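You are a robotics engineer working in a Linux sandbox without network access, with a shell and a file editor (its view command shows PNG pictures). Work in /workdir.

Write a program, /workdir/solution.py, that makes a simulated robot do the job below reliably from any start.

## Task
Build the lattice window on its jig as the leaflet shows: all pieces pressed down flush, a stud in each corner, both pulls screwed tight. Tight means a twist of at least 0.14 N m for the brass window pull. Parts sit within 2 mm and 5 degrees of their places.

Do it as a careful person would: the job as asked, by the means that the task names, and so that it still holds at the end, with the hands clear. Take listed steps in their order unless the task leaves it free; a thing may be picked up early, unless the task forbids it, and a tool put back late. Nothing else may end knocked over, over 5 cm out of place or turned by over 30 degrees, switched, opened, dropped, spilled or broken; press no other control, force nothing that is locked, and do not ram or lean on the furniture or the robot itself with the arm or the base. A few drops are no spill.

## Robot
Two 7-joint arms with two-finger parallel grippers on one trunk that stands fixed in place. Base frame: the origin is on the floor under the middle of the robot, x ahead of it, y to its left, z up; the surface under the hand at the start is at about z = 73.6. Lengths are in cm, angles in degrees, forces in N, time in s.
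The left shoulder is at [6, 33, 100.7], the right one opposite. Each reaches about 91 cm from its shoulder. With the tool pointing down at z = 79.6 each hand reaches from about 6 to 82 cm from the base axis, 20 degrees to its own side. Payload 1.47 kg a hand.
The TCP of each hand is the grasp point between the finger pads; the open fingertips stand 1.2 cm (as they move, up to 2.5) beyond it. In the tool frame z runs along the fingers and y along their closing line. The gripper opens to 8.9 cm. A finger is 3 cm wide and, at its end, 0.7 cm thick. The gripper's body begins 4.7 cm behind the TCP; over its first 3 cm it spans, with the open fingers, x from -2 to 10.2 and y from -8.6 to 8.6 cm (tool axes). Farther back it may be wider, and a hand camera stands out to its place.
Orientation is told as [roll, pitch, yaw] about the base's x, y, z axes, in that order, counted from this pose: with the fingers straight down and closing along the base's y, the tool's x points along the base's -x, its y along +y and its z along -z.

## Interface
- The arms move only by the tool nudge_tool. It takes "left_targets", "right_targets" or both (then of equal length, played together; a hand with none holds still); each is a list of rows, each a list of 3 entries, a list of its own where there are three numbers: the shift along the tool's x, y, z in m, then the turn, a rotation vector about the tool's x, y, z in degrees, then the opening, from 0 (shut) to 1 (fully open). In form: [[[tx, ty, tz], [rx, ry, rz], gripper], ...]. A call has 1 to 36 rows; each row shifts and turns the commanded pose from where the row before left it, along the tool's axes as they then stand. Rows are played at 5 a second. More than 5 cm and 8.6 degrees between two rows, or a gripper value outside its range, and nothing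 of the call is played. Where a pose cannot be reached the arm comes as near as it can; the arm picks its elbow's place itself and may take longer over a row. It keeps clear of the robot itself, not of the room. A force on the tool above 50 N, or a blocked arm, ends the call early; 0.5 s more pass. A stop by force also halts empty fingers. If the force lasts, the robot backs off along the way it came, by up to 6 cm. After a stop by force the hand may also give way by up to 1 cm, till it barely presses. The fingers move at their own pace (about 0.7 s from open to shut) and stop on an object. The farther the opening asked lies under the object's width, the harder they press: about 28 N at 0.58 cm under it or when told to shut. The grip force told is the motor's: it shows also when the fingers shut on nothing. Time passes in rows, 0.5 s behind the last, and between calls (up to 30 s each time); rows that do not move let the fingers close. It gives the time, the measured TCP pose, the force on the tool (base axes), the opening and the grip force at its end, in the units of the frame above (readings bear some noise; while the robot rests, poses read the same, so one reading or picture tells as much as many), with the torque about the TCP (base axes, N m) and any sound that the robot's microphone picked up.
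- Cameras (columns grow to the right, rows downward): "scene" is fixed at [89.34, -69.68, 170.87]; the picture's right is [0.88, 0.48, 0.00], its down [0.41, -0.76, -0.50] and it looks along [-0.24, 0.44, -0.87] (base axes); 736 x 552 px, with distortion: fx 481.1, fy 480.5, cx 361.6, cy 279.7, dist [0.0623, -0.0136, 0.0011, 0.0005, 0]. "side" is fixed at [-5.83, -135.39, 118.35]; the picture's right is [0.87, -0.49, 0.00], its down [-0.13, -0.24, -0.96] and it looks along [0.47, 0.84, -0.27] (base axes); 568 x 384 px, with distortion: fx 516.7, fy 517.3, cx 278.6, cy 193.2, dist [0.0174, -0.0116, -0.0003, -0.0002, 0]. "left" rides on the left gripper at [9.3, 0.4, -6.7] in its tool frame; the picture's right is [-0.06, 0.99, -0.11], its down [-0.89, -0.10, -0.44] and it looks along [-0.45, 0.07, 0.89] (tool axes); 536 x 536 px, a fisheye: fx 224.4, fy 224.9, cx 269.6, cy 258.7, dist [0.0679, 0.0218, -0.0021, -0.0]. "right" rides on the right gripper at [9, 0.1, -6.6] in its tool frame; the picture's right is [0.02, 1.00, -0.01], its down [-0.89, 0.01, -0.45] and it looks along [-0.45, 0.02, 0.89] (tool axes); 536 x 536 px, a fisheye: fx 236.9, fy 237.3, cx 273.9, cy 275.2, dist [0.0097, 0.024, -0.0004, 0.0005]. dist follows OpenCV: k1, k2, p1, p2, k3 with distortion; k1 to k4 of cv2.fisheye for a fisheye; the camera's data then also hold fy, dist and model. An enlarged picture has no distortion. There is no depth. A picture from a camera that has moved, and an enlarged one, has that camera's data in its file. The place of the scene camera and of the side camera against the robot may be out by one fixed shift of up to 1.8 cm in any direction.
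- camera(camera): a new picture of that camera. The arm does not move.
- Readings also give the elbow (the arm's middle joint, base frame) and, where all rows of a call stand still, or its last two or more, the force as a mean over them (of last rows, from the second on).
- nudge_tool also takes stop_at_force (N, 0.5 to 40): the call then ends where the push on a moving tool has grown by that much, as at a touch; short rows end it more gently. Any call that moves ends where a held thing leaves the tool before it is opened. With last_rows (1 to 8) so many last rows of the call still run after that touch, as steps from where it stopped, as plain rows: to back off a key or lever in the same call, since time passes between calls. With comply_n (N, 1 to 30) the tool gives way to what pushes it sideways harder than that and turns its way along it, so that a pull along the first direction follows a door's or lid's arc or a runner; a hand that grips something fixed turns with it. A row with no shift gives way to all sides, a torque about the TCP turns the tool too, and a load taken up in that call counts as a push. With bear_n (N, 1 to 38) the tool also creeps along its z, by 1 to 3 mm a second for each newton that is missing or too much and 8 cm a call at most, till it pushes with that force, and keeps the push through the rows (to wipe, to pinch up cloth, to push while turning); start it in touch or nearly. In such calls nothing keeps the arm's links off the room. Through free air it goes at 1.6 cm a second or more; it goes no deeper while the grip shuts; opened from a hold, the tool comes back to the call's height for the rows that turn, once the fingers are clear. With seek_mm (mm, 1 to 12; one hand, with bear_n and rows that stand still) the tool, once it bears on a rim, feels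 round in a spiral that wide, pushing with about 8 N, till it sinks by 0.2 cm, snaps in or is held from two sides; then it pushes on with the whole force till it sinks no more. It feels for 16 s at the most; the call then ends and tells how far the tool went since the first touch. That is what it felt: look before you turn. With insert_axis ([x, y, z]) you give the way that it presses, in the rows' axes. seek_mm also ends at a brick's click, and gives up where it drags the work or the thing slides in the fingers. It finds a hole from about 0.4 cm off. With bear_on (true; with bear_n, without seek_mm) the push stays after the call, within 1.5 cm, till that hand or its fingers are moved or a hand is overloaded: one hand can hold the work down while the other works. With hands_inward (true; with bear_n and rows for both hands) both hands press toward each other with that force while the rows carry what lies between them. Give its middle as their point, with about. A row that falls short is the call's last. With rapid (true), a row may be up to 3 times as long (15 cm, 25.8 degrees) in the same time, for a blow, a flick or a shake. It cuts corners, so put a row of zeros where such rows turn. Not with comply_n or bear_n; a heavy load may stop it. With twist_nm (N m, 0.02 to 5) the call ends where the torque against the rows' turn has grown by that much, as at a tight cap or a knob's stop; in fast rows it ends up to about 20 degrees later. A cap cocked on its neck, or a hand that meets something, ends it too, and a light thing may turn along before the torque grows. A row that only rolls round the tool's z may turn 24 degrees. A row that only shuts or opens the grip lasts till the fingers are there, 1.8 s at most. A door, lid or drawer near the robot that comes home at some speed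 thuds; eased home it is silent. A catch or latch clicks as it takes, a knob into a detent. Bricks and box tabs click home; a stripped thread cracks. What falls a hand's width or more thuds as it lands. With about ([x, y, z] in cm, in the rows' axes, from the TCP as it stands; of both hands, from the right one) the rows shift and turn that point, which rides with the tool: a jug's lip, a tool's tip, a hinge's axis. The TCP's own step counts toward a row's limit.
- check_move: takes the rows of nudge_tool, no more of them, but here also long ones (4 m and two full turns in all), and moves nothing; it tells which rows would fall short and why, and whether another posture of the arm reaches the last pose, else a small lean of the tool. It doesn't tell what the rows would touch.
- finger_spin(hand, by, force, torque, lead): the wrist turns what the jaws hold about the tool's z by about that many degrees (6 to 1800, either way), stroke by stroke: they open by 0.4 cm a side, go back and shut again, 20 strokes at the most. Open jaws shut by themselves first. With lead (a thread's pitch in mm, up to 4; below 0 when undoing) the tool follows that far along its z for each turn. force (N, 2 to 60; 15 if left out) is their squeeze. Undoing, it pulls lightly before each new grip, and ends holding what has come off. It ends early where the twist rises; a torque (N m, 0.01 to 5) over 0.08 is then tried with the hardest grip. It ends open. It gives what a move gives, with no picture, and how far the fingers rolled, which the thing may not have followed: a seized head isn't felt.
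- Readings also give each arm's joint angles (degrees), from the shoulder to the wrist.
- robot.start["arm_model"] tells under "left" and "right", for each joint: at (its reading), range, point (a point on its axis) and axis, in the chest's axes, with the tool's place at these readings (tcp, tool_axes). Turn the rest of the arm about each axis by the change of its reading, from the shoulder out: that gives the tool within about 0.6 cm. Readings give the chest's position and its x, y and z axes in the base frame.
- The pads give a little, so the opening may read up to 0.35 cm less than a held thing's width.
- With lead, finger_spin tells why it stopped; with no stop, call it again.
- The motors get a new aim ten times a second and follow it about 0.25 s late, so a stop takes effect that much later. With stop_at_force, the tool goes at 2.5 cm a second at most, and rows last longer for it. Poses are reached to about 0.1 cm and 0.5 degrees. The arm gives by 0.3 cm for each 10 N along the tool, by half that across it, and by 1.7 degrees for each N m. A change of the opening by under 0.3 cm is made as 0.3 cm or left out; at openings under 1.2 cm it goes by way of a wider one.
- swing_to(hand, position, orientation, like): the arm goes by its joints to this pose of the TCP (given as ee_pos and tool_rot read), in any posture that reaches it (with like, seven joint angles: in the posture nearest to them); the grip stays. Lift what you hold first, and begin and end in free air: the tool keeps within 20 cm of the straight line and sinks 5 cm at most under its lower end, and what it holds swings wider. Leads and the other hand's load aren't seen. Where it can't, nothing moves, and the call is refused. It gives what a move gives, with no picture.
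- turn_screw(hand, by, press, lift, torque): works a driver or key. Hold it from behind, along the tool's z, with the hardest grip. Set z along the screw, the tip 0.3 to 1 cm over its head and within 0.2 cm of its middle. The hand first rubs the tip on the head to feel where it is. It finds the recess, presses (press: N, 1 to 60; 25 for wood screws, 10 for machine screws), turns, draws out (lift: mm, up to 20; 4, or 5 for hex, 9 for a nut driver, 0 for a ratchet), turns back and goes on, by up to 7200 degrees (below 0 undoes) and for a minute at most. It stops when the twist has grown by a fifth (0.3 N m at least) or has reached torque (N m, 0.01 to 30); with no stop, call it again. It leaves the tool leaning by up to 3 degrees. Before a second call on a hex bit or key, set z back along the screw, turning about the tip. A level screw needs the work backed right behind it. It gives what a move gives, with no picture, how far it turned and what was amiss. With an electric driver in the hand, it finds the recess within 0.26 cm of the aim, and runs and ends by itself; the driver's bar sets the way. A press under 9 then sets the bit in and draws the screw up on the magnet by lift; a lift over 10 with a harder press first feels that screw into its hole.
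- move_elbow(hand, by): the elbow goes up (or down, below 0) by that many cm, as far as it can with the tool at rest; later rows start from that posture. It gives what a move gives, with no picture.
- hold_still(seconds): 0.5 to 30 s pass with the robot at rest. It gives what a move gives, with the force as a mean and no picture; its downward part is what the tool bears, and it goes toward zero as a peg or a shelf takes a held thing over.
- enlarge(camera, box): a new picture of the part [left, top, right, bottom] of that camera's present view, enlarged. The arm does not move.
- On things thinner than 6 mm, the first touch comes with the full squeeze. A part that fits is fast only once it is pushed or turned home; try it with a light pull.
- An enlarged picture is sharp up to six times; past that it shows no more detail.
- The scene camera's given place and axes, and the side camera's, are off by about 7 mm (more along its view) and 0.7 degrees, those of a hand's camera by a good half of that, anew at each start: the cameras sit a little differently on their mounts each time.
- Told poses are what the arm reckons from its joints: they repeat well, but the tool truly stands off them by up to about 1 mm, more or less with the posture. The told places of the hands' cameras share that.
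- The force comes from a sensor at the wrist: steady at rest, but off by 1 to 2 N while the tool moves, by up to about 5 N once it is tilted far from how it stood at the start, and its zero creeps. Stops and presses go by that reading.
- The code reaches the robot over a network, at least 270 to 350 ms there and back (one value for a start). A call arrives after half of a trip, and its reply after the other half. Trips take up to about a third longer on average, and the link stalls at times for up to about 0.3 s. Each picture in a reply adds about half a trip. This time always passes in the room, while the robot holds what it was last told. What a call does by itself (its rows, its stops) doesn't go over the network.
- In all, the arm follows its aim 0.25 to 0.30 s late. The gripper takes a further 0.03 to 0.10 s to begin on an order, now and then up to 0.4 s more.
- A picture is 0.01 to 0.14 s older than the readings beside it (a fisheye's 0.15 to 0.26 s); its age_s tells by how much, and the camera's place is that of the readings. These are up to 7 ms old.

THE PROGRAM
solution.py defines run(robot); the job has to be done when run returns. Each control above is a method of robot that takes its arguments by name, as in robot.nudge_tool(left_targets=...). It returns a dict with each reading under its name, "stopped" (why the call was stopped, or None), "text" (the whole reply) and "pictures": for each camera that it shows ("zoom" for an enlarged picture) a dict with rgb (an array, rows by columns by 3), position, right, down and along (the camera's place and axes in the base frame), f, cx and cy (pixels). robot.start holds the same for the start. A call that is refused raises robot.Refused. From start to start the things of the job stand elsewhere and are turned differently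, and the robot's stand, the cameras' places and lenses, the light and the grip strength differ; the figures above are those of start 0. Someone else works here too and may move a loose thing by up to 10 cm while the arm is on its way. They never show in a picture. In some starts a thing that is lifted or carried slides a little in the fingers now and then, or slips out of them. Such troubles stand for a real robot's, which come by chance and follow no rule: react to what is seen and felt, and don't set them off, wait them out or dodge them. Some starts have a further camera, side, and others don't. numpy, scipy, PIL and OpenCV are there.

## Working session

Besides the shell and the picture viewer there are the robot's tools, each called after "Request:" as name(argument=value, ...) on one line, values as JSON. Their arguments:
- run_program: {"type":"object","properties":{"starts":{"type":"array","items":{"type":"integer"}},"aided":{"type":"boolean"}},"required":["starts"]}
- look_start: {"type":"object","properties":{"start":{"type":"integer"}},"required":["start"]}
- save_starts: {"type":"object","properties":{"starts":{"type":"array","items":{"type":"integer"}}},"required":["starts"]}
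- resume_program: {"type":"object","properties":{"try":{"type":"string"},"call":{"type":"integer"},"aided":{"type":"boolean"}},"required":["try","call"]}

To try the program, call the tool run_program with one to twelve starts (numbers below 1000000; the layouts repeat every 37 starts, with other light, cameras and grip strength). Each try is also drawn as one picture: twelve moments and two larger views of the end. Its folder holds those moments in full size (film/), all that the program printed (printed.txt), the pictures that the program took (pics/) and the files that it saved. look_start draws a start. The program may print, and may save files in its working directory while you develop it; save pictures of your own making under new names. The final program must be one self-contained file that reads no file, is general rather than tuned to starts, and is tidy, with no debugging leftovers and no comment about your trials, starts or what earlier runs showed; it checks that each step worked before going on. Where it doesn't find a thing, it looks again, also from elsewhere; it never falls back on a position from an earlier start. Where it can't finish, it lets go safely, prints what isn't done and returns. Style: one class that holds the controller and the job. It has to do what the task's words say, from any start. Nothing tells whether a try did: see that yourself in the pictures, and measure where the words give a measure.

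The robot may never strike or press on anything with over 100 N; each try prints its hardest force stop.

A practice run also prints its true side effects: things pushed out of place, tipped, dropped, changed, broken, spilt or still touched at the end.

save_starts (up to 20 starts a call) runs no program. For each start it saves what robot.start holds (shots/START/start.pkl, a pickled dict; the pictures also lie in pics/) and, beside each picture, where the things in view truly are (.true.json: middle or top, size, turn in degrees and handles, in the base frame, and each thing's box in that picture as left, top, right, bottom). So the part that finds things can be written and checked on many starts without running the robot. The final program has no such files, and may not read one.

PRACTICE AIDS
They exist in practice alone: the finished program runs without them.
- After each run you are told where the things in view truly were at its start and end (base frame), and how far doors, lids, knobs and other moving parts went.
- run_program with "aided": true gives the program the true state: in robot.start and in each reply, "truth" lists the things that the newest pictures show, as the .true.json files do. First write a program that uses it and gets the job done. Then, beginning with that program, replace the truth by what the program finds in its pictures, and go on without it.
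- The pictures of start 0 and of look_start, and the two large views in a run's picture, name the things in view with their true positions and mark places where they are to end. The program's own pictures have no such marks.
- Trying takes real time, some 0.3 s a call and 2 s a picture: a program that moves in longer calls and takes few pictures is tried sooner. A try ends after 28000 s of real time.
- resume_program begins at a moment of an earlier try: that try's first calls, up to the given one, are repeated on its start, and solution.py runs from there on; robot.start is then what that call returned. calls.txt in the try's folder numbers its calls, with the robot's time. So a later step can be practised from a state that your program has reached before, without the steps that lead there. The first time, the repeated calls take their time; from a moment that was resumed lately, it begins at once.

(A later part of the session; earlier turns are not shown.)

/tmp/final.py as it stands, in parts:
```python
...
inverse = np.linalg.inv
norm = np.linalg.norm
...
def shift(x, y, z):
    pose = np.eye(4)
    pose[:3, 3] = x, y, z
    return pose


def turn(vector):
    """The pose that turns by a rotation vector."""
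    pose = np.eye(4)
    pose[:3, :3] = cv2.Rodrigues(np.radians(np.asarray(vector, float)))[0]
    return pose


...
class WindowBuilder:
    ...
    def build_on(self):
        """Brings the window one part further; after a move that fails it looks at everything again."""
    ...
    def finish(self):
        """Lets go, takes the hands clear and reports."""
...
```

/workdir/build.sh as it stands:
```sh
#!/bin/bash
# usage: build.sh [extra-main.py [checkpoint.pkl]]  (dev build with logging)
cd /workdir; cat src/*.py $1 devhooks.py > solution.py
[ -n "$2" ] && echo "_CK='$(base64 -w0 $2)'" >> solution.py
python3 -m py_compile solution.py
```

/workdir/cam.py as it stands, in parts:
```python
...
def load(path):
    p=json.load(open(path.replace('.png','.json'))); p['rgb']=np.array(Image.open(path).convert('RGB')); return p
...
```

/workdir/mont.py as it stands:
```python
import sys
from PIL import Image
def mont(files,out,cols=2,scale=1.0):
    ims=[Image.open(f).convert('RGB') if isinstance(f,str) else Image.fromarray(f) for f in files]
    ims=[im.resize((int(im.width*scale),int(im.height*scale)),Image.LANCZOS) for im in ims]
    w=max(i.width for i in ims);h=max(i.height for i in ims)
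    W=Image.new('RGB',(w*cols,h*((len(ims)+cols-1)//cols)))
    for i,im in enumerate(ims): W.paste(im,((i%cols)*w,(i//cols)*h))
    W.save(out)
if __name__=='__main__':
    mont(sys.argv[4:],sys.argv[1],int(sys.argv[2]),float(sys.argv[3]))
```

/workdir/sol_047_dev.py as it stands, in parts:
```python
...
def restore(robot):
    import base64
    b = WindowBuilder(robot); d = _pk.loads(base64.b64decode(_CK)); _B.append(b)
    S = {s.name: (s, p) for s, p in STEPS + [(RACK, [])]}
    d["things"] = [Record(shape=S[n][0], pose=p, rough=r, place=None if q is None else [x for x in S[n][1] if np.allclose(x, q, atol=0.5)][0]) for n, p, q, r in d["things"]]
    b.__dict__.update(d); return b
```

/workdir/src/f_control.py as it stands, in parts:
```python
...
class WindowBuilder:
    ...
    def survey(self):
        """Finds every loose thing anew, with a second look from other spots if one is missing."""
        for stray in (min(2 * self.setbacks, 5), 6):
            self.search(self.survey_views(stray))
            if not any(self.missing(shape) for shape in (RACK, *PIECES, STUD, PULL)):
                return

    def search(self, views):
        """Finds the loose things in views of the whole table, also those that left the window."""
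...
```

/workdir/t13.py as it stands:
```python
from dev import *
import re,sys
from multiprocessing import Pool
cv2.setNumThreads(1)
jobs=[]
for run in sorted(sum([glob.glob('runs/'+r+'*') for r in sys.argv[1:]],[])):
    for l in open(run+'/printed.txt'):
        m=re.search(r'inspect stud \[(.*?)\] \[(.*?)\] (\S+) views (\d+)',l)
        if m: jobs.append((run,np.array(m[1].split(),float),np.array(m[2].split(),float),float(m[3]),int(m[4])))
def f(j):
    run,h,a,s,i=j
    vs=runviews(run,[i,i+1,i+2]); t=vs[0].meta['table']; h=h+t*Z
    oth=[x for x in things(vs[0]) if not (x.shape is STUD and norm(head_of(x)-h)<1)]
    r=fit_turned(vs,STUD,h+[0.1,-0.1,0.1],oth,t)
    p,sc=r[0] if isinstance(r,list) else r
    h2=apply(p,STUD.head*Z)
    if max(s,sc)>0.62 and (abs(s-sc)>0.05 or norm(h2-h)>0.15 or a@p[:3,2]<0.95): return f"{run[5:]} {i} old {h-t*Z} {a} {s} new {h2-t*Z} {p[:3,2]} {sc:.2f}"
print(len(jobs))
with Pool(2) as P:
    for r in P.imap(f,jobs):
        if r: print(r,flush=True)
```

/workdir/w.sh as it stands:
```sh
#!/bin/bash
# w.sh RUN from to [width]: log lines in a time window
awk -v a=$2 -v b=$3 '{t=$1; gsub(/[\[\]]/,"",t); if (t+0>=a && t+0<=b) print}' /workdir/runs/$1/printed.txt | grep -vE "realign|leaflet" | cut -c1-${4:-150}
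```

```bash
cd /workdir && ./build.sh && awk '{print}' runs/047_start26/calls.txt | sed -n '1,2p'; grep -nE " 27[0-9]\.[0-9]" runs/047_start26/calls.txt | cut -c1-150; cat x_go.py; cat x_drag.py | head -30
```

```text
1 0.2 s camera
2 0.8 s camera
133:133 270.4 s nudge_tool
134:134 273.0 s nudge_tool
135:135 274.3 s nudge_tool
136:136 277.0 s nudge_tool
137:137 277.4 s enlarge
138:138 279.8 s nudge_tool


def run(robot):
    b = restore(robot)
    for shape, places in STEPS[:4]:
        if not all(b.build_in(shape) for _ in b.free(shape)): break
    b.finish()

def run(robot):
    b = restore(robot)
    for shape,bear in ((LONG_BAR,5), (SHORT_BAR,2), (SHORT_BAR,10), (LONG_FRAME,6), (PULL,6)):
        b.BEAR=bear
        ts=b.loose(shape)
        t=min(ts,key=lambda t:abs(t.pose[2,2])) if shape.turned else ts[int(b.chance.integers(len(ts)))]
        fake=None
        if not shape.turned:
            C=apply(t.pose,np.vstack(shape.solids))
            side=max((1,-1),key=lambda s:gap_to(b.obstacles(t),C+2*s*t.pose[:3,1]))
            fake=Record(shape=LONG_BAR,pose=t.pose@shift(0,-side*(shape.width/2+0.6),0),place=None); b.things.append(fake)
        before=t.pose.copy()
        b.drag(t)
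        if fake: b.things=b.others(fake); b.inspect_piece(t)
        else: b.inspect(t)
        log("MOVED",(t.pose-before)[:3,3],turn_of(t.pose@inverse(before)))
    for x,y in ((39.3,18.5),(27.3,26.5),(55,10)):
        b.look_down("left",x,y,18.5,60); log(x,y,b.tool("left")[:3,3],(b.tool("left")-b.aim["left"])[:3,3], b.reading["stopped"], "|", b.reading["text"][-300:].replace("\n"," "))
```

```bash
cd /workdir && cat > mkck.py <<'EOF'
"""mkck.py RUN clock -> ck.pkl from the first logged view after that clock; prints the call to resume at"""
from dev import *
import sys,re
run='/workdir/runs/'+sys.argv[1]; t=float(sys.argv[2])
V=pickle.load(open(run+'/views.pkl','rb')); m=[v for v in V if v['clock']>=t][0]
jf={}
for l in open(run+'/printed.txt'):
    g=re.search(r'calibrated (\w+) \[(.*?)\] (\S+)',l)
    if g: jf[g[1]]=shift(*np.array(g[2].split(),float))@turn(float(g[3])*Z)
d=dict(jig=m['jig'],table=m['table'],leaflet=m['leaflet'],mount_error=m['err'],jig_for=jf,active=min(jf,key=lambda h:norm(jf[h]-m['jig'])),
       things=[(n,p,inverse(m['jig'])@p if q else None,None) for n,p,q in m['things']])
pickle.dump(d,open('/workdir/ck.pkl','wb'))
print([l.strip() for l in open(run+'/calls.txt') if float(l.split()[1])<=t+0.6][-1], d['active'])
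EOF
cat > x_go.py <<'EOF'


def run(robot):
    b = restore(robot)
    b.setbacks = 1
    b.survey()
    for _ in range(1):
        if not b.build_on(): break
    b.finish()
EOF
python3 mkck.py 047_start26 274; ./build.sh x_go.py ck.pkl
```

```text
135 274.3 s nudge_tool left
```

Request:
resume_program(try="047_start26", call=135, aided=true)

```text
start 26: the program ran to its end; ended at 398 s after 64 calls; force stops 0; side effects: none; picture: runs/048_start26/film.png
truly, at the start (base frame, cm): long frame piece middle [65.9, 20.5, 74.1], turned 2.0 degrees; long frame piece middle [71.0, 31.0, 74.1], turned -1.0 degrees; long lattice bar middle [67.2, 27.1, 74.1], turned -3.0 degrees; long lattice bar middle [68.0, -36.2, 74.1], turned 175.0 degrees; long lattice bar middle [71.1, 44.1, 74.1], turned -1.0 degrees; short frame piece middle [71.1, -29.7, 74.1], turned -170.0 degrees; short frame piece middle [62.9, 36.6, 74.1], turned -171.0 degrees; short lattice bar middle [68.4, -19.1, 74.1], turned -171.0 degrees; short lattice bar middle [63.1, -55.2, 74.1], turned -7.0 degrees; short lattice bar middle [60.0, -26.7, 74.1], turned -161.0 degrees; short lattice bar middle [81.4, -42.0, 74.1], turned -177.0 degrees; short lattice bar middle [69.1, -48.6, 74.1], turned -10.0 degrees; iron corner stud middle [48.3, 23.0, 74.7], turned -33.0 degrees; iron corner stud middle [48.4, -6.4, 74.7], turned -38.0 degrees; iron corner stud middle [53.0, -18.0, 74.7], turned -28.0 degrees; iron corner stud middle [55.6, -11.1, 74.0], turned -100.0 degrees
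truly, at the end (base frame, cm): long frame piece middle [60.0, 0.9, 75.3], turned -89.0 degrees; long frame piece middle [79.5, 1.3, 75.3], turned -89.0 degrees; long lattice bar middle [67.2, 27.1, 74.1], turned -3.0 degrees; long lattice bar middle [68.0, -36.2, 74.1], turned 175.0 degrees; long lattice bar middle [71.1, 44.1, 74.1], turned -1.0 degrees; short frame piece middle [71.1, -29.7, 74.1], turned -170.0 degrees; short frame piece middle [62.9, 36.6, 74.1], turned -171.0 degrees; short lattice bar middle [68.4, -19.1, 74.1], turned -171.0 degrees; short lattice bar middle [63.1, -55.2, 74.1], turned -7.0 degrees; short lattice bar middle [60.0, -26.7, 74.1], turned -161.0 degrees; short lattice bar middle [81.4, -42.0, 74.1], turned -177.0 degrees; short lattice bar middle [69.1, -48.6, 74.1], turned -10.0 degrees; iron corner stud middle [48.3, 23.0, 74.7], turned -33.0 degrees; iron corner stud middle [48.4, -6.4, 74.7], turned -38.0 degrees; iron corner stud middle [53.0, -18.0, 74.7], turned -28.0 degrees; iron corner stud middle [55.6, -11.1, 74.0], turned -100.0 degrees
[308] leaflet 0.38 84.16 -6.1 -1.5
[308]   wood long frame piece [79.79  5.26 73.32] 91.08 [0.55]
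[308]   wood long frame piece [79.49  5.27 74.93] 91.34 [0.98 0.61 0.78 0.68 0.74 0.58 0.53 0.92]
[323] inspect piece long frame piece [79.5   5.24 75.83] [0.3  0.26 0.35 0.21 0.98 0.37 0.36 0.7  0.82 0.5  0.44 0.61] -> 0 [ 0.02 -0.    1.  ] view 10
[323] survey missing [] views 0
[323] plan long frame piece 5.7 [9.77 0.   0.27] 13
[323] take long frame piece left [2.2  0.07 1.35] 28 4.3
[348]   closed  2.45 [ 0.06 -0.04  0.13]
[352]   in hand [ 0. -0. -0.] [ 0.   -0.    0.06] 0.69
[352]   SLID [ 0.12  0.02 -0.46] [ 0.07 -3.92 -0.07] 0.98
[352]   jig seen [ 0.01 -0.05  0.01] [-0.   -0.   -0.03] 0.83
[358]   lowered left 0.04 [0.07 0.01] [-0.4, 0.6, 2.1] None
[374]   realign [-0.1  -0.28 -0.04]
Not built in: 3 x long lattice bar, 2 x short frame piece, 5 x short lattice bar, 4 x stud, 2 x pull.
```

```bash
cd /workdir && python3 mkck.py 047_start76 1224; ./build.sh x_go.py ck.pkl
```

```text
595 1224.0 s enlarge right
```

Request:
resume_program(try="047_start76", call=595, aided=true)

```text
start 76: the program ran to its end; ended at 1446 s after 118 calls; force stops 0; side effects: none; picture: runs/049_start76/film.png
truly, at the start (base frame, cm): long frame piece middle [62.2, 19.2, 75.6], turned -6.0 degrees; long frame piece middle [59.0, 26.4, 75.6], turned 4.0 degrees; long lattice bar middle [60.3, 30.8, 75.6], turned 3.0 degrees; long lattice bar middle [58.8, -32.0, 75.6], turned 174.0 degrees; long lattice bar middle [65.1, 41.7, 75.6], turned -7.0 degrees; short frame piece middle [55.9, -19.9, 75.6], turned 6.0 degrees; short frame piece middle [60.9, -25.8, 75.6], turned -1.0 degrees; short lattice bar middle [57.0, 35.4, 75.6], turned 176.0 degrees; short lattice bar middle [67.5, -37.4, 75.6], turned 9.0 degrees; short lattice bar middle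 [54.2, -54.0, 75.6], turned -178.0 degrees; short lattice bar middle [67.8, -43.0, 75.6], turned -4.0 degrees; short lattice bar middle [65.6, -47.1, 75.6], turned 0.0 degrees; iron corner stud middle [48.6, 2.4, 76.1], turned 49.0 degrees; iron corner stud middle [46.2, 15.7, 76.1], turned -1.0 degrees; iron corner stud middle [48.9, -12.2, 76.1], turned 6.0 degrees; iron corner stud middle [41.0, 25.2, 76.1], turned -61.0 degrees
truly, at the end (base frame, cm): long frame piece middle [72.0, -0.5, 76.8], turned -88.0 degrees; long frame piece middle [52.4, -1.2, 76.8], turned -88.0 degrees; long lattice bar middle [62.2, -0.8, 76.8], turned -88.0 degrees; long lattice bar middle [57.6, -1.0, 76.8], turned -88.0 degrees; long lattice bar middle [66.8, -0.7, 76.8], turned -88.0 degrees; short frame piece middle [61.6, 13.0, 76.8], turned -178.0 degrees; short frame piece middle [62.7, -14.6, 76.8], turned 2.0 degrees; short lattice bar middle [61.8, 8.0, 76.8], turned -178.0 degrees; short lattice bar middle [62.0, 3.6, 76.8], turned 2.0 degrees; short lattice bar middle [62.5, -9.6, 76.8], turned -178.0 degrees; short lattice bar middle [62.2, -0.8, 76.8], turned 2.0 degrees; short lattice bar middle [62.3, -5.2, 76.8], turned 2.0 degrees; iron corner stud middle [71.5, 13.3, 77.5], turned 89.0 degrees; iron corner stud middle [51.8, 12.6, 77.5], turned 1.0 degrees; iron corner stud middle [53.0, -14.9, 77.5], turned 25.0 degrees; iron corner stud middle [72.5, -14.2, 77.5], turned -102.0 degrees
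1 [-0.2, 0.2, 0.2] None
Not built in: 2 x pull.
                                                                                                                                                                                                                                                                                                                                                                                                                                                                                                                                                                                                                                                                                                                                                                                                                                                                                                                                                                                                                                                                                                                                                                                                                                                                                                                                                                                                                                                                                                                                                                                                                                                                                                                                                                                                                                                                                                                                                                                                                                                                                                                                                                                                                                                                                                                                                                                                                                                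                                                                                                  .
```

```bash
cd /workdir && ./w.sh 049_start76 1200 1500 140; python3 t13.py 047_start2[0145] 047_start7[4578] | cut -c1-170
```

```text
[1275] inspect stud [45.97  5.73  1.16] [ 0.23 -0.97  0.09] 0.61 views 10 ALT
[1285] inspect stud [46.01  5.72  1.19] [ 0.  0. -1.] 0.67 views 13 ALT
[1294] inspect stud [46.01  6.    0.91] [ 0.  0. -1.] 0.4 views 16 
[1310] inspect stud [54.83 -8.64  2.91] [-0.99  0.14  0.05] 0.48 views 19 
[1319] inspect stud [59.4  -8.42  2.87] [-0.98  0.19  0.05] 0.46 views 22 
[1319] DOUBTFUL stud [46.01  5.72 75.65] 0.67
[1319] survey missing [] views 0
[1319] move stud 26.56 from [46.01  5.72 75.65] [ 0.  0. -1.] to [58.37 21.93 76.12] [-0.   -0.96 -0.28] 0 3.3
[1319] take stud left [-0.78  0.    2.45] 25 3.3
[1337]   seen [0.43 0.33 0.  ] [0. 0. 0.] 0.48 True
[1346]   seen [-0.59  0.4   0.  ] [0. 0. 0.] 0.27 True
[1350]   closed  1.65 [ 0.02 -0.05  0.13]
[1369]   lowered [ 0.05 -0.01 -0.01] of 1.5 [0.6, -0.4, -1.1]
[1384] inspect stud [58.11 20.08  0.76] [-0.21 -0.98  0.02] 0.89 views 27 
[1388] move stud 11.78 from [58.11 20.08 75.5 ] [-0.21 -0.98  0.02] to [71.42 13.32 77.14] [0. 0. 1.] 0.94 3.3
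[1388] take stud left [0.07 0.   1.95] 34 3.3
[1401]   seen [-0.01 -0.02  0.  ] [0. 0. 0.] 0.8 True
[1405]   closed  1.58 [ 0.04 -0.03  0.1 ]
[1412]   in hand [ 0.13 -0.03  0.02] [ 0.11 -0.98 -0.  ] 0.49
[1412]   hole [0.05 0.03 0.02] 0.98 view 33
[1422]   lowered [ 0.    0.03 -0.03] of 0.56 [1.5, 1.0, -0.5]
[1432]   press left [ 9.8  13.8   3.25] pitch 0.0 proud -0.11 [-0.2, 0.2, 0.2] None
41
047_start21 29 old [39.45 27.74  1.  ] [ 0.  0. -1.] 0.86 new [39.4  27.76  0.83] [ 0.  0. -1.] 0.88
047_start74 38 old [77.01 11.92  1.05] [-0.97  0.15 -0.17] 0.65 new [77.65 11.74  0.69] [ 0.99  0.03 -0.11] 0.72
```

```bash
cd /workdir && ./build.sh && cp solution.py sol_050_dev.py
```

```text
(no output)
```

Request:
run_program(starts=[22,23,26,76,57,58,59,60,61,62,63,79])

```text
start 22: the program ran to its end; ended at 1816 s after 810 calls; force stops 0; side effects: none; picture: runs/050_start22/film.png
truly, at the start (base frame, cm): long frame piece middle [58.6, -38.5, 75.6], turned -179.0 degrees; long frame piece middle [59.3, 27.3, 75.6], turned 8.0 degrees; long lattice bar middle [57.6, 31.7, 75.6], turned 3.0 degrees; long lattice bar middle [71.8, -42.5, 75.6], turned -1.0 degrees; long lattice bar middle [58.9, 22.1, 75.6], turned -178.0 degrees; short frame piece middle [68.3, 53.0, 75.6], turned 173.0 degrees; short frame piece middle [63.9, -50.5, 75.6], turned -171.0 degrees; short lattice bar middle [62.1, -29.2, 75.6], turned 9.0 degrees; short lattice bar middle [58.4, -34.5, 75.6], turned 1.0 degrees; short lattice bar middle [60.1, -20.4, 75.6], turned 9.0 degrees; short lattice bar middle [59.0, 40.7, 75.6], turned 24.0 degrees; short lattice bar middle [53.2, -24.8, 75.6], turned -179.0 degrees; iron corner stud middle [39.2, -2.5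, 76.2], turned -173.0 degrees; iron corner stud middle [47.9, -14.5, 76.2], turned 50.0 degrees; iron corner stud middle [40.3, 18.5, 76.2], turned -156.0 degrees; iron corner stud middle [63.0, -16.4, 76.2], turned -79.0 degrees
truly, at the end (base frame, cm): long frame piece middle [51.3, 0.7, 76.8], turned -89.0 degrees; long frame piece middle [70.9, 0.9, 76.8], turned -89.0 degrees; long lattice bar middle [56.5, 0.8, 76.8], turned -89.0 degrees; long lattice bar middle [65.8, 0.9, 76.8], turned 91.0 degrees; long lattice bar middle [61.1, 0.8, 76.8], turned 91.0 degrees; short frame piece middle [61.0, 14.6, 76.8], turned -180.0 degrees; short frame piece middle [61.3, -13.0, 76.8], turned -179.0 degrees; short lattice bar middle [61.2, -3.6, 76.8], turned 1.0 degrees; short lattice bar middle [61.3, -8.0, 76.8], turned 1.0 degrees; short lattice bar middle [61.1, 5.2, 76.8], turned 1.0 degrees; short lattice bar middle [61.0, 9.6, 76.8], turned 1.0 degrees; short lattice bar middle [61.2, 0.8, 76.8], turned -179.0 degrees; iron corner stud middle [71.1, -12.9, 77.6], turned -173.0 degrees; iron corner stud middle [51.5, -13.1, 77.6], turned 67.0 degrees; iron corner stud middle [51.2, 14.5, 77.6], turned -171.0 degrees; iron corner stud middle [70.8, 14.7, 77.6], turned -7.0 degrees
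 0.0 [-0.8, 0.4, 0.5] None
The window is built.
                                                                                                                                                                                                                                                                                                                                                                                                                                                                                                                                                                                                                                                                                                                                                                                                                                                                                                                                                                                                                                                                                                                                                                                                                                                                                                                                                                                                                                                                                                                                                                                                                                                                                                                                                                                                                                                                                                                                                                                                                                                                                                                                                                                                                                                                                                                                                                                                                                                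                                                                                                  .

start 23: the program ran to its end; ended at 1730 s after 757 calls; force stops 0; side effects: none; picture: runs/050_start23/film.png
truly, at the start (base frame, cm): long frame piece middle [56.6, -32.5, 75.2], turned -178.0 degrees; long frame piece middle [59.7, -55.2, 75.2], turned 168.0 degrees; long lattice bar middle [59.2, 14.0, 75.2], turned -6.0 degrees; long lattice bar middle [63.4, 32.4, 75.2], turned 0.0 degrees; long lattice bar middle [67.2, 40.9, 75.2], turned -1.0 degrees; short frame piece middle [64.4, 19.7, 75.2], turned -4.0 degrees; short frame piece middle [60.9, -47.9, 75.2], turned 178.0 degrees; short lattice bar middle [69.8, -22.7, 75.2], turned -3.0 degrees; short lattice bar middle [62.8, -39.1, 75.2], turned 2.0 degrees; short lattice bar middle [59.3, -28.0, 75.2], turned -3.0 degrees; short lattice bar middle [53.1, -43.2, 75.2], turned -175.0 degrees; short lattice bar middle [57.6, 25.9, 75.2], turned -8.0 degrees; iron corner stud middle [50.6, -2.9, 75.8], turned 67.0 degrees; iron corner stud middle [50.8, -16.9, 75.8], turned -66.0 degrees; iron corner stud middle [52.8, -36.5, 75.8], turned 43.0 degrees; iron corner stud middle [42.4, 1.8, 75.8], turned -149.0 degrees
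truly, at the end (base frame, cm): long frame piece middle [54.6, -4.9, 76.4], turned -91.0 degrees; long frame piece middle [74.3, -5.3, 76.4], turned -91.0 degrees; long lattice bar middle [69.1, -5.2, 76.4], turned 89.0 degrees; long lattice bar middle [59.9, -5.0, 76.4], turned -91.0 degrees; long lattice bar middle [64.5, -5.1, 76.4], turned -91.0 degrees; short frame piece middle [64.8, 8.7, 76.4], turned -1.0 degrees; short frame piece middle [64.2, -18.9, 76.4], turned 179.0 degrees; short lattice bar middle [64.5, -0.7, 76.4], turned -1.0 degrees; short lattice bar middle [64.3, -9.5, 76.4], turned -1.0 degrees; short lattice bar middle [64.4, -5.1, 76.4], turned -1.0 degrees; short lattice bar middle [64.3, -13.9, 76.4], turned 179.0 degrees; short lattice bar middle [64.6, 3.7, 76.4], turned -1.0 degrees; iron corner stud middle [74.0, -19.1, 77.2], turned 78.0 degrees; iron corner stud middle [74.6, 8.5, 77.2], turned -82.0 degrees; iron corner stud middle [55.0, 8.9, 77.2], turned 96.0 degrees; iron corner stud middle [54.4, -18.6, 77.2], turned -155.0 degrees
0.02 [-0.1, 0.2, 1.2] None
The window is built.
                                                                                                                                                                                                                                                                                                                                                                                                                                                                                                                                                                                                                                                                                                                                                                                                                                                                                                                                                                                                                                                                                                                                                                                                                                                                                                             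                                                                                                                                                                                                                                                                                                                                                                                                                                                                                                                                                                                                                                                                                                                                                                                                                                                                                                                                                                                                                                                                                                                                                                                                                                     .

start 26: the program ran to its end; ended at 1938 s after 878 calls; force stops 0; side effects: none; picture: runs/050_start26/film.png
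truly, at the start (base frame, cm): long frame piece middle [65.9, 20.5, 74.1], turned 2.0 degrees; long frame piece middle [71.0, 31.0, 74.1], turned -1.0 degrees; long lattice bar middle [67.2, 27.1, 74.1], turned -3.0 degrees; long lattice bar middle [68.0, -36.2, 74.1], turned 175.0 degrees; long lattice bar middle [71.1, 44.1, 74.1], turned -1.0 degrees; short frame piece middle [71.1, -29.7, 74.1], turned -170.0 degrees; short frame piece middle [62.9, 36.6, 74.1], turned -171.0 degrees; short lattice bar middle [68.4, -19.1, 74.1], turned -171.0 degrees; short lattice bar middle [63.1, -55.2, 74.1], turned -7.0 degrees; short lattice bar middle [60.0, -26.7, 74.1], turned -161.0 degrees; short lattice bar middle [81.4, -42.0, 74.1], turned -177.0 degrees; short lattice bar middle [69.1, -48.6, 74.1], turned -10.0 degrees; iron corner stud middle [48.3, 23.0, 74.7], turned -33.0 degrees; iron corner stud middle [48.4, -6.4, 74.7], turned -38.0 degrees; iron corner stud middle [53.0, -18.0, 74.7], turned -28.0 degrees; iron corner stud middle [55.6, -11.1, 74.0], turned -100.0 degrees
truly, at the end (base frame, cm): long frame piece middle [59.9, 0.9, 75.3], turned -89.0 degrees; long frame piece middle [79.6, 1.4, 75.3], turned -89.0 degrees; long lattice bar middle [69.8, 1.2, 75.3], turned -89.0 degrees; long lattice bar middle [65.1, 1.1, 75.3], turned -89.0 degrees; long lattice bar middle [74.3, 1.3, 75.3], turned -89.0 degrees; short frame piece middle [70.1, -12.6, 75.3], turned -179.0 degrees; short frame piece middle [69.4, 14.9, 75.3], turned -179.0 degrees; short lattice bar middle [69.6, 5.5, 75.3], turned -179.0 degrees; short lattice bar middle [69.9, -7.7, 75.3], turned 1.0 degrees; short lattice bar middle [69.7, 1.1, 75.3], turned -179.0 degrees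; short lattice bar middle [69.5, 9.9, 75.3], turned -179.0 degrees; short lattice bar middle [69.8, -3.3, 75.3], turned 1.0 degrees; iron corner stud middle [59.6, 14.7, 76.1], turned -34.0 degrees; iron corner stud middle [79.3, 15.2, 76.1], turned -60.0 degrees; iron corner stud middle [60.3, -12.8, 76.1], turned -26.0 degrees; iron corner stud middle [79.9, -12.4, 76.1], turned -124.0 degrees
ealign [ 0.3  -0.01  0.23]
The window is built.
                                                                                                                                                                                                                                                                                                                                                                                                                                                                                                                                                                                                                                                                                                                                                                                                                                                                                                                                                                                                                                                                                                                                                                                                                                                                                                                                                                                                                                                                                                                                                                                                                                                                                                                                                                                                                                                                                                                                                                                                                                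                                                                                                                                                                                                                                                                                                                                                                                                                                                                                                                  .

start 76: the program ran to its end; ended at 1688 s after 740 calls; force stops 0; side effects: none; picture: runs/050_start76/film.png
truly, at the start (base frame, cm): long frame piece middle [62.2, 19.2, 75.6], turned -6.0 degrees; long frame piece middle [59.0, 26.4, 75.6], turned 4.0 degrees; long lattice bar middle [60.3, 30.8, 75.6], turned 3.0 degrees; long lattice bar middle [58.8, -32.0, 75.6], turned 174.0 degrees; long lattice bar middle [65.1, 41.7, 75.6], turned -7.0 degrees; short frame piece middle [55.9, -19.9, 75.6], turned 6.0 degrees; short frame piece middle [60.9, -25.8, 75.6], turned -1.0 degrees; short lattice bar middle [57.0, 35.4, 75.6], turned 176.0 degrees; short lattice bar middle [67.5, -37.4, 75.6], turned 9.0 degrees; short lattice bar middle [54.2, -54.0, 75.6], turned -178.0 degrees; short lattice bar middle [67.8, -43.0, 75.6], turned -4.0 degrees; short lattice bar middle [65.6, -47.1, 75.6], turned 0.0 degrees; iron corner stud middle [48.6, 2.4, 76.1], turned 49.0 degrees; iron corner stud middle [46.2, 15.7, 76.1], turned -1.0 degrees; iron corner stud middle [48.9, -12.2, 76.1], turned 6.0 degrees; iron corner stud middle [41.0, 25.2, 76.1], turned -61.0 degrees
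truly, at the end (base frame, cm): long frame piece middle [72.0, -0.5, 76.8], turned -88.0 degrees; long frame piece middle [52.4, -1.2, 76.8], turned -88.0 degrees; long lattice bar middle [62.2, -0.8, 76.8], turned -88.0 degrees; long lattice bar middle [57.6, -1.0, 76.8], turned -88.0 degrees; long lattice bar middle [66.8, -0.7, 76.8], turned -88.0 degrees; short frame piece middle [61.7, 12.9, 76.8], turned -178.0 degrees; short frame piece middle [62.7, -14.6, 76.8], turned 2.0 degrees; short lattice bar middle [61.8, 8.0, 76.8], turned -178.0 degrees; short lattice bar middle [62.0, 3.6, 76.8], turned 2.0 degrees; short lattice bar middle [62.5, -9.6, 76.8], turned -178.0 degrees; short lattice bar middle [62.2, -0.8, 76.8], turned 2.0 degrees; short lattice bar middle [62.3, -5.2, 76.8], turned 2.0 degrees; iron corner stud middle [52.9, -14.9, 77.5], turned 5.0 degrees; iron corner stud middle [51.9, 12.6, 77.5], turned -4.0 degrees; iron corner stud middle [71.5, 13.3, 77.5], turned -6.0 degrees; iron corner stud middle [72.5, -14.2, 77.5], turned -100.0 degrees
0.0 [0.4, -0.2, -0.1] None
The window is built.
                                                                                                                                                                                                                                                                                                                                                                                                                                                                                                                                                                                                                                                                                                                                                                                                                                                                                                                                                                                                                                                                                                                                                                                                                                                                                                             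                                                                                                                                                                                                                                                                                                                                                                                                                                                                                                                                                                                                                                                                                                                                                                                                                                                                                                                                                                                                                                                                                                                                                                                                                                     .

start 57: the program ran to its end; ended at 1768 s after 819 calls; force stops 0; side effects: none; picture: runs/050_start57/film.png
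truly, at the start (base frame, cm): long frame piece middle [63.4, 25.0, 75.5], turned 8.0 degrees; long frame piece middle [62.2, 29.9, 75.5], turned 9.0 degrees; long lattice bar middle [68.1, -20.5, 75.5], turned -169.0 degrees; long lattice bar middle [76.9, -42.5, 75.5], turned -2.0 degrees; long lattice bar middle [62.5, 37.4, 75.5], turned -174.0 degrees; short frame piece middle [66.9, -14.0, 75.5], turned -3.0 degrees; short frame piece middle [56.4, 55.7, 75.5], turned 179.0 degrees; short lattice bar middle [69.1, -24.3, 75.5], turned 5.0 degrees; short lattice bar middle [75.2, -26.7, 75.5], turned 4.0 degrees; short lattice bar middle [67.4, -33.5, 75.5], turned 1.0 degrees; short lattice bar middle [68.6, -37.9, 75.5], turned 7.0 degrees; short lattice bar middle [60.8, 41.6, 75.5], turned -170.0 degrees; iron corner stud middle [43.2, 32.3, 76.1], turned 56.0 degrees; iron corner stud middle [49.8, -20.0, 76.1], turned 76.0 degrees; iron corner stud middle [47.5, -6.6, 76.1], turned -105.0 degrees; iron corner stud middle [52.7, 3.9, 76.1], turned -134.0 degrees
truly, at the end (base frame, cm): long frame piece middle [77.3, 7.6, 76.7], turned -83.0 degrees; long frame piece middle [57.9, 5.2, 76.7], turned -83.0 degrees; long lattice bar middle [67.6, 6.4, 76.7], turned -83.0 degrees; long lattice bar middle [63.0, 5.8, 76.7], turned 97.0 degrees; long lattice bar middle [72.2, 7.0, 76.7], turned 97.0 degrees; short frame piece middle [69.3, -7.3, 76.7], turned 7.0 degrees; short frame piece middle [65.9, 20.1, 76.7], turned -173.0 degrees; short lattice bar middle [67.0, 10.8, 76.7], turned 7.0 degrees; short lattice bar middle [68.1, 2.0, 76.7], turned 7.0 degrees; short lattice bar middle [67.6, 6.4, 76.7], turned 7.0 degrees; short lattice bar middle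 [68.7, -2.3, 76.7], turned 7.0 degrees; short lattice bar middle [66.5, 15.2, 76.7], turned -173.0 degrees; iron corner stud middle [59.6, -8.5, 77.5], turned 16.0 degrees; iron corner stud middle [56.2, 18.9, 77.5], turned 88.0 degrees; iron corner stud middle [75.7, 21.3, 77.5], turned -96.0 degrees; iron corner stud middle [79.1, -6.1, 77.5], turned -128.0 degrees
ealign [-0.27 -0.2   0.13]
The window is built.
                                                                                                                                                                                                                                                                                                                                                                                                                                                                                                                                                                                                                                                                                                                                                                                                                                                                                                                                                                                                                                                                                                                                                                                                                                                                                                                                                                                                                                                                                                                                                                                                                                                                                                                                                                                                                                                                                                                                                                                                                                                             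                                                                                                                                                                                                                                                                                                                                                                                                                                                                                     .

start 58: the program ran to its end; ended at 1566 s after 706 calls; force stops 0; side effects: none; picture: runs/050_start58/film.png
truly, at the start (base frame, cm): long frame piece middle [55.0, -33.3, 75.2], turned 175.0 degrees; long frame piece middle [61.5, 27.4, 75.2], turned -14.0 degrees; long lattice bar middle [57.8, -38.9, 75.2], turned -3.0 degrees; long lattice bar middle [50.1, -41.4, 75.2], turned 176.0 degrees; long lattice bar middle [61.9, 22.2, 75.2], turned 161.0 degrees; short frame piece middle [54.4, -18.9, 75.2], turned 2.0 degrees; short frame piece middle [66.7, 51.8, 75.2], turned 135.0 degrees; short lattice bar middle [58.1, -29.4, 75.2], turned -7.0 degrees; short lattice bar middle [57.2, -23.5, 75.2], turned 4.0 degrees; short lattice bar middle [57.6, 43.5, 75.2], turned 171.0 degrees; short lattice bar middle [54.3, 35.8, 75.2], turned -177.0 degrees; short lattice bar middle [44.7, -54.7, 75.2], turned -58.0 degrees; iron corner stud middle [59.3, 18.5, 75.8], turned 31.0 degrees; iron corner stud middle [44.2, 23.9, 75.8], turned 40.0 degrees; iron corner stud middle [40.1, 24.7, 75.8], turned 159.0 degrees; iron corner stud middle [37.4, 2.6, 75.8], turned -170.0 degrees
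truly, at the end (base frame, cm): long frame piece middle [49.6, 2.1, 76.4], turned -95.0 degrees; long frame piece middle [69.2, 0.5, 76.4], turned -95.0 degrees; long lattice bar middle [54.8, 1.7, 76.4], turned 85.0 degrees; long lattice bar middle [59.4, 1.3, 76.4], turned -95.0 degrees; long lattice bar middle [64.0, 0.9, 76.4], turned 85.0 degrees; short frame piece middle [58.3, -12.5, 76.4], turned -5.0 degrees; short frame piece middle [60.6, 15.0, 76.4], turned 175.0 degrees; short lattice bar middle [59.1, -3.1, 76.4], turned -5.0 degrees; short lattice bar middle [59.4, 1.3, 76.4], turned -5.0 degrees; short lattice bar middle [60.1, 10.1, 76.4], turned 175.0 degrees; short lattice bar middle [59.8, 5.7, 76.4], turned 175.0 degrees; short lattice bar middle [58.7, -7.5, 76.4], turned -5.0 degrees; iron corner stud middle [68.1, -13.2, 77.2], turned -50.0 degrees; iron corner stud middle [50.8, 15.8, 77.2], turned 39.0 degrees; iron corner stud middle [48.5, -11.7, 77.2], turned 124.0 degrees; iron corner stud middle [70.4, 14.2, 77.2], turned -157.0 degrees
.02 [-0.4, -0.8, 0.4] None
The window is built.
                                                                                                                                                                                                                                                                                                                                                                                                                                                                                                                                                                                                                                                                                                                                                                                                                                                                                                                                                                                                                                                                                                                                                                                                                                                                                                                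                                                                                                                                                                                                                                                                                                                                                                                                                                                                                                                                                                                                                                                                                                                                                                                                                                                                                                                                                                                                                                                                                                                                                                                                                                  .

start 59: the program ran to its end; ended at 2346 s after 1277 calls; force stops 0; side effects: none; picture: runs/050_start59/film.png
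truly, at the start (base frame, cm): long frame piece middle [58.6, -38.5, 74.9], turned -179.0 degrees; long frame piece middle [59.3, 27.3, 74.9], turned 8.0 degrees; long lattice bar middle [57.6, 31.7, 74.9], turned 3.0 degrees; long lattice bar middle [71.8, -42.5, 74.9], turned -1.0 degrees; long lattice bar middle [58.9, 22.1, 74.9], turned -178.0 degrees; short frame piece middle [68.3, 53.0, 74.9], turned 173.0 degrees; short frame piece middle [63.9, -50.5, 74.9], turned -171.0 degrees; short lattice bar middle [62.1, -29.2, 74.9], turned 9.0 degrees; short lattice bar middle [58.4, -34.5, 74.9], turned 1.0 degrees; short lattice bar middle [60.1, -20.4, 74.9], turned 9.0 degrees; short lattice bar middle [59.0, 40.7, 74.9], turned 24.0 degrees; short lattice bar middle [53.2, -24.8, 74.9], turned -179.0 degrees; iron corner stud middle [39.2, -2.5, 75.5], turned -173.0 degrees; iron corner stud middle [47.9, -14.5, 75.5], turned 50.0 degrees; iron corner stud middle [40.3, 18.5, 75.5], turned -156.0 degrees; iron corner stud middle [63.0, -16.4, 75.5], turned -79.0 degrees
truly, at the end (base frame, cm): long frame piece middle [51.4, 0.7, 76.1], turned -89.0 degrees; long frame piece middle [71.0, 0.9, 76.1], turned -89.0 degrees; long lattice bar middle [56.6, 0.8, 76.1], turned -89.0 degrees; long lattice bar middle [71.8, -42.5, 74.9], turned -1.0 degrees; long lattice bar middle [61.2, 0.8, 76.1], turned 91.0 degrees; short frame piece middle [68.3, 53.0, 74.9], turned 173.0 degrees; short frame piece middle [63.9, -50.5, 74.9], turned -171.0 degrees; short lattice bar middle [62.1, -29.2, 74.9], turned 9.0 degrees; short lattice bar middle [58.4, -34.5, 74.9], turned 1.0 degrees; short lattice bar middle [60.1, -20.4, 74.9], turned 9.0 degrees; short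 lattice bar middle [59.0, 40.7, 74.9], turned 24.0 degrees; short lattice bar middle [53.2, -24.8, 74.9], turned -179.0 degrees; iron corner stud middle [39.2, -2.5, 75.5], turned -173.0 degrees; iron corner stud middle [47.9, -14.5, 75.5], turned 50.0 degrees; iron corner stud middle [40.3, 18.5, 75.5], turned -156.0 degrees; iron corner stud middle [63.0, -16.4, 75.5], turned -79.0 degrees
ece, 5 x short lattice bar, 4 x stud, 2 x pull.
                                                                                                                                                                                                                                                                                                                                                                                                                                                                                                                                                                                                                                                                                                                                                                                                                                                                                                                                                                                                                                                                                                                                                                                                                                                                                                                                                                                                                                                                                                                                                                                                                                                                                                                                                                                                                                                                                                                                                                                                                                    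                                                                                                                                                                                                                                                                                                                                                                                                                                                                                                              .

start 60: the program ran to its end; ended at 1698 s after 772 calls; force stops 0; side effects: none; picture: runs/050_start60/film.png
truly, at the start (base frame, cm): long frame piece middle [56.6, -32.5, 75.8], turned -178.0 degrees; long frame piece middle [59.7, -55.2, 75.8], turned 168.0 degrees; long lattice bar middle [59.2, 14.0, 75.8], turned -6.0 degrees; long lattice bar middle [63.4, 32.4, 75.8], turned 0.0 degrees; long lattice bar middle [67.2, 40.9, 75.8], turned -1.0 degrees; short frame piece middle [64.4, 19.7, 75.8], turned -4.0 degrees; short frame piece middle [60.9, -47.9, 75.8], turned 178.0 degrees; short lattice bar middle [69.8, -22.7, 75.8], turned -3.0 degrees; short lattice bar middle [62.8, -39.1, 75.8], turned 2.0 degrees; short lattice bar middle [59.3, -28.0, 75.8], turned -3.0 degrees; short lattice bar middle [53.1, -43.2, 75.8], turned -175.0 degrees; short lattice bar middle [57.6, 25.9, 75.8], turned -8.0 degrees; iron corner stud middle [50.6, -2.9, 76.4], turned 67.0 degrees; iron corner stud middle [50.8, -16.9, 76.4], turned -66.0 degrees; iron corner stud middle [52.8, -36.5, 76.4], turned 43.0 degrees; iron corner stud middle [42.4, 1.8, 76.4], turned -149.0 degrees
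truly, at the end (base frame, cm): long frame piece middle [54.6, -4.9, 77.0], turned -91.0 degrees; long frame piece middle [74.3, -5.3, 77.0], turned -91.0 degrees; long lattice bar middle [69.0, -5.2, 77.0], turned 89.0 degrees; long lattice bar middle [59.8, -5.0, 77.0], turned -91.0 degrees; long lattice bar middle [64.4, -5.1, 77.0], turned -91.0 degrees; short frame piece middle [64.7, 8.7, 77.0], turned -1.0 degrees; short frame piece middle [64.2, -18.9, 77.0], turned 179.0 degrees; short lattice bar middle [64.5, -0.7, 77.0], turned -1.0 degrees; short lattice bar middle [64.4, -9.5, 77.0], turned -1.0 degrees; short lattice bar middle [64.4, -5.1, 77.0], turned -1.0 degrees; short lattice bar middle [64.2, -13.9, 77.0], turned 179.0 degrees; short lattice bar middle [64.6, 3.7, 77.0], turned -1.0 degrees; iron corner stud middle [74.5, 8.5, 77.8], turned -46.0 degrees; iron corner stud middle [74.0, -19.1, 77.8], turned -35.0 degrees; iron corner stud middle [54.4, -18.7, 77.8], turned 60.0 degrees; iron corner stud middle [54.9, 8.9, 77.8], turned -163.0 degrees
.01 [-0.8, 0.0, -1.2] None
The window is built.
                                                                                                                                                                                                                                                                                                                                                                                                                                                                                                                                                                                                                                                                                                                                                                                                                                                                                                                                                                                                                                                                                                                                                                                                                                                                                                            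                                                                                                                                                                                                                                                                                                                                                                                                                                                                                                                                                                                                                                                                                                                                                                                                                                                                                                                                                                                                                                                                                                                                                                                                                                      .

start 61: the program ran to its end; ended at 1624 s after 744 calls; force stops 0; side effects: none; picture: runs/050_start61/film.png
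truly, at the start (base frame, cm): long frame piece middle [70.7, 6.0, 74.0], turned 175.0 degrees; long frame piece middle [74.4, 37.5, 74.0], turned 138.0 degrees; long lattice bar middle [74.8, 17.5, 74.0], turned -6.0 degrees; long lattice bar middle [71.3, 10.9, 74.0], turned -8.0 degrees; long lattice bar middle [74.0, 27.9, 74.0], turned -24.0 degrees; short frame piece middle [60.4, -61.7, 74.0], turned -5.0 degrees; short frame piece middle [48.1, -44.8, 74.0], turned 99.0 degrees; short lattice bar middle [69.4, -39.5, 74.0], turned 3.0 degrees; short lattice bar middle [65.7, -44.0, 74.0], turned 4.0 degrees; short lattice bar middle [64.2, -51.0, 74.0], turned -14.0 degrees; short lattice bar middle [65.2, -56.8, 74.0], turned 1.0 degrees; short lattice bar middle [66.4, -34.2, 74.0], turned 179.0 degrees; iron corner stud middle [51.6, 8.4, 74.6], turned -128.0 degrees; iron corner stud middle [51.7, 4.1, 74.6], turned -18.0 degrees; iron corner stud middle [72.6, -30.7, 74.6], turned 117.0 degrees; iron corner stud middle [47.6, -12.9, 74.6], turned -134.0 degrees
truly, at the end (base frame, cm): long frame piece middle [78.6, -13.8, 75.2], turned -92.0 degrees; long frame piece middle [59.0, -13.2, 75.2], turned 88.0 degrees; long lattice bar middle [68.8, -13.5, 75.2], turned -92.0 degrees; long lattice bar middle [73.4, -13.6, 75.2], turned 88.0 degrees; long lattice bar middle [64.2, -13.3, 75.2], turned -92.0 degrees; short frame piece middle [68.4, -27.3, 75.2], turned -2.0 degrees; short frame piece middle [69.2, 0.4, 75.2], turned 178.0 degrees; short lattice bar middle [68.8, -13.5, 75.2], turned -2.0 degrees; short lattice bar middle [69.0, -4.7, 75.2], turned -2.0 degrees; short lattice bar middle [68.6, -17.8, 75.2], turned -2.0 degrees; short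 lattice bar middle [68.5, -22.2, 75.2], turned -2.0 degrees; short lattice bar middle [68.9, -9.1, 75.2], turned 178.0 degrees; iron corner stud middle [59.4, 0.7, 76.0], turned -137.0 degrees; iron corner stud middle [58.6, -26.9, 76.0], turned -47.0 degrees; iron corner stud middle [79.0, 0.0, 76.0], turned 38.0 degrees; iron corner stud middle [78.2, -27.6, 76.0], turned -154.0 degrees
  realign [0.04 0.02 0.26]
The window is built.
                                                                                                                                                                                                                                                                                                                                                                                                                                                                                                                                                                                                                                                                                                                                                                                                                                                                                                                                                                                                                                                                                                                                                                                                                                                                                                                                                                                                                                                                                                                                                                                                                                                                                                                                                                                                                                                                                                                                                                                                                                       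                                                                                                                                                                                                                                                                                                                                                                                                                                                                                                           .

start 62: the program ran to its end; ended at 1617 s after 727 calls; force stops 0; side effects: none; picture: runs/050_start62/film.png
truly, at the start (base frame, cm): long frame piece middle [61.5, 23.1, 75.6], turned -9.0 degrees; long frame piece middle [63.0, 30.7, 75.6], turned -5.0 degrees; long lattice bar middle [68.6, 36.2, 75.6], turned -1.0 degrees; long lattice bar middle [64.9, -32.1, 75.6], turned -179.0 degrees; long lattice bar middle [70.5, 53.3, 75.6], turned 173.0 degrees; short frame piece middle [61.4, -17.8, 75.6], turned -5.0 degrees; short frame piece middle [66.6, -23.7, 75.6], turned 174.0 degrees; short lattice bar middle [56.8, -27.4, 75.6], turned -3.0 degrees; short lattice bar middle [59.7, 42.8, 75.6], turned -177.0 degrees; short lattice bar middle [61.2, -36.2, 75.6], turned -3.0 degrees; short lattice bar middle [64.1, -40.6, 75.6], turned 7.0 degrees; short lattice bar middle [54.5, -50.2, 75.6], turned -12.0 degrees; iron corner stud middle [46.1, 35.0, 76.2], turned 107.0 degrees; iron corner stud middle [51.4, -8.2, 76.2], turned 81.0 degrees; iron corner stud middle [44.0, 8.9, 76.2], turned -4.0 degrees; iron corner stud middle [50.9, -22.7, 76.2], turned 148.0 degrees
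truly, at the end (base frame, cm): long frame piece middle [55.9, 3.8, 76.8], turned -91.0 degrees; long frame piece middle [75.5, 3.3, 76.8], turned -91.0 degrees; long lattice bar middle [65.7, 3.5, 76.8], turned -91.0 degrees; long lattice bar middle [61.1, 3.6, 76.8], turned -92.0 degrees; long lattice bar middle [70.3, 3.4, 76.8], turned 89.0 degrees; short frame piece middle [66.1, 17.3, 76.8], turned -2.0 degrees; short frame piece middle [65.4, -10.3, 76.8], turned 178.0 degrees; short lattice bar middle [65.8, 7.9, 76.8], turned -1.0 degrees; short lattice bar middle [65.9, 12.3, 76.8], turned 179.0 degrees; short lattice bar middle [65.7, 3.5, 76.8], turned -1.0 degrees; short lattice bar middle [65.6, -0.9, 76.8], turned -1.0 degrees; short lattice bar middle [65.5, -5.3, 76.8], turned -1.0 degrees; iron corner stud middle [56.3, 17.5, 77.6], turned 79.0 degrees; iron corner stud middle [75.2, -10.5, 77.6], turned 98.0 degrees; iron corner stud middle [75.9, 17.0, 77.6], turned -28.0 degrees; iron corner stud middle [55.6, -10.0, 77.6], turned 165.0 degrees
0.01 [0.4, 0.0, -0.7] None
The window is built.
                                                                                                                                                                                                                                                                                                                                                                                                                                                                                                                                                                                                                                                                                                                                                                                                                                                                                                                                                                                                                                                                                                                                                                                                                                                                                                                  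                                                                                                                                                                                                                                                                                                                                                                                                                                                                                                                                                                                                                                                                                                                                                                                                                                                                                                                                                                                                                                                                                                                                                                                                                                .

start 63: the program ran to its end; ended at 1637 s after 789 calls; force stops 0; side effects: none; picture: runs/050_start63/film.png
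truly, at the start (base frame, cm): long frame piece middle [65.9, 20.5, 75.7], turned 2.0 degrees; long frame piece middle [71.0, 31.0, 75.7], turned -1.0 degrees; long lattice bar middle [67.2, 27.1, 75.7], turned -3.0 degrees; long lattice bar middle [68.0, -36.2, 75.7], turned 175.0 degrees; long lattice bar middle [71.0, 44.1, 75.7], turned -1.0 degrees; short frame piece middle [71.1, -29.6, 75.7], turned -170.0 degrees; short frame piece middle [62.9, 36.6, 75.7], turned -171.0 degrees; short lattice bar middle [68.4, -19.1, 75.7], turned -171.0 degrees; short lattice bar middle [63.1, -55.2, 75.7], turned -7.0 degrees; short lattice bar middle [60.0, -26.7, 75.7], turned -161.0 degrees; short lattice bar middle [81.4, -42.0, 75.7], turned -177.0 degrees; short lattice bar middle [69.1, -48.6, 75.7], turned -10.0 degrees; iron corner stud middle [48.3, 23.0, 76.3], turned -33.0 degrees; iron corner stud middle [48.4, -6.4, 76.3], turned -38.0 degrees; iron corner stud middle [53.0, -18.0, 76.3], turned -28.0 degrees; iron corner stud middle [55.6, -11.1, 75.6], turned -100.0 degrees
truly, at the end (base frame, cm): long frame piece middle [59.9, 0.9, 76.9], turned -89.0 degrees; long frame piece middle [79.5, 1.3, 76.9], turned -89.0 degrees; long lattice bar middle [69.7, 1.1, 76.9], turned -89.0 degrees; long lattice bar middle [65.1, 1.0, 76.9], turned -89.0 degrees; long lattice bar middle [74.3, 1.2, 76.9], turned -89.0 degrees; short frame piece middle [70.1, -12.6, 76.9], turned -179.0 degrees; short frame piece middle [69.4, 14.9, 76.9], turned -179.0 degrees; short lattice bar middle [69.6, 5.5, 76.9], turned -179.0 degrees; short lattice bar middle [69.9, -7.7, 76.9], turned 1.0 degrees; short lattice bar middle [69.7, 1.1, 76.9], turned -179.0 degrees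; short lattice bar middle [69.5, 9.9, 76.9], turned -179.0 degrees; short lattice bar middle [69.8, -3.3, 76.9], turned 1.0 degrees; iron corner stud middle [59.6, 14.7, 77.7], turned -26.0 degrees; iron corner stud middle [79.9, -12.4, 77.7], turned 20.0 degrees; iron corner stud middle [60.3, -12.8, 77.7], turned -26.0 degrees; iron corner stud middle [79.2, 15.1, 77.7], turned 122.0 degrees
ealign [-0.02 -0.09 -0.25]
The window is built.
                                                                                                                                                                                                                                                                                                                                                                                                                                                                                                                                                                                                                                                                                                                                                                                                                                                                                                                                                                                                                                                                                                                                                                                                                                                                                                                                                                                                                                                                                                                                                                                                                                                                                                                                                                                                                                                                                                                                                                                                                                  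                                                                                                                                                                                                                                                                                                                                                                                                                                                                                                                .

start 79: the program ran to its end; ended at 2057 s after 999 calls; force stops 0; side effects: none; picture: runs/050_start79/film.png
truly, at the start (base frame, cm): long frame piece middle [55.8, 28.9, 75.7], turned -13.0 degrees; long frame piece middle [54.8, -57.9, 75.7], turned -3.0 degrees; long lattice bar middle [49.7, -51.2, 75.7], turned 165.0 degrees; long lattice bar middle [61.0, 21.2, 75.7], turned 2.0 degrees; long lattice bar middle [50.3, -36.9, 75.7], turned 179.0 degrees; short frame piece middle [48.3, -46.1, 75.7], turned 169.0 degrees; short frame piece middle [54.5, 7.0, 75.7], turned -172.0 degrees; short lattice bar middle [52.8, -31.6, 75.7], turned 173.0 degrees; short lattice bar middle [52.6, -40.0, 75.7], turned -180.0 degrees; short lattice bar middle [68.4, 34.3, 75.7], turned -29.0 degrees; short lattice bar middle [58.0, -73.6, 75.7], turned -26.0 degrees; short lattice bar middle [57.2, 15.3, 75.7], turned -177.0 degrees; iron corner stud middle [39.6, 17.3, 76.2], turned 159.0 degrees; iron corner stud middle [56.1, 11.6, 76.2], turned 141.0 degrees; iron corner stud middle [34.9, -11.4, 76.2], turned -7.0 degrees; iron corner stud middle [35.1, -17.4, 76.2], turned 102.0 degrees
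truly, at the end (base frame, cm): long frame piece middle [47.3, -13.2, 76.9], turned -96.0 degrees; long frame piece middle [66.8, -15.2, 76.9], turned 84.0 degrees; long lattice bar middle [61.6, -14.7, 76.9], turned -96.0 degrees; long lattice bar middle [57.0, -14.2, 76.9], turned -96.0 degrees; long lattice bar middle [52.4, -13.7, 76.9], turned -96.0 degrees; short frame piece middle [55.6, -27.9, 76.9], turned 174.0 degrees; short frame piece middle [58.4, -0.5, 76.9], turned 174.0 degrees; short lattice bar middle [57.0, -14.2, 76.9], turned 174.0 degrees; short lattice bar middle [56.6, -18.6, 76.9], turned 174.0 degrees; short lattice bar middle [57.9, -5.5, 76.9], turned -6.0 degrees; short lattice bar middle [56.1, -23.0, 76.9], turned -6.0 degrees; short lattice bar middle [57.5, -9.8, 76.9], turned 174.0 degrees; iron corner stud middle [48.7, 0.5, 77.6], turned 144.0 degrees; iron corner stud middle [45.8, -26.9, 77.6], turned 112.0 degrees; iron corner stud middle [65.4, -28.9, 77.6], turned -15.0 degrees; iron corner stud middle [68.2, -1.5, 77.6], turned 76.0 degrees
0.03 [0.5, -0.4, 0.1] None
The window is built.
                                                                                                                                                                                                                                                                                                                                                                                                                                                                                                                                                                                                                                                                                                                                                                                                                                                                                                                                                                                                                                                                                                                                                                                                                                                                                                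                                                                                                                                                                                                                                                                                                                                                                                                                                                                                                                                                                                                                                                                                                                                                                                                                                                                                                                                                                                                                                                                                                                                                                                                                                                  .
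```

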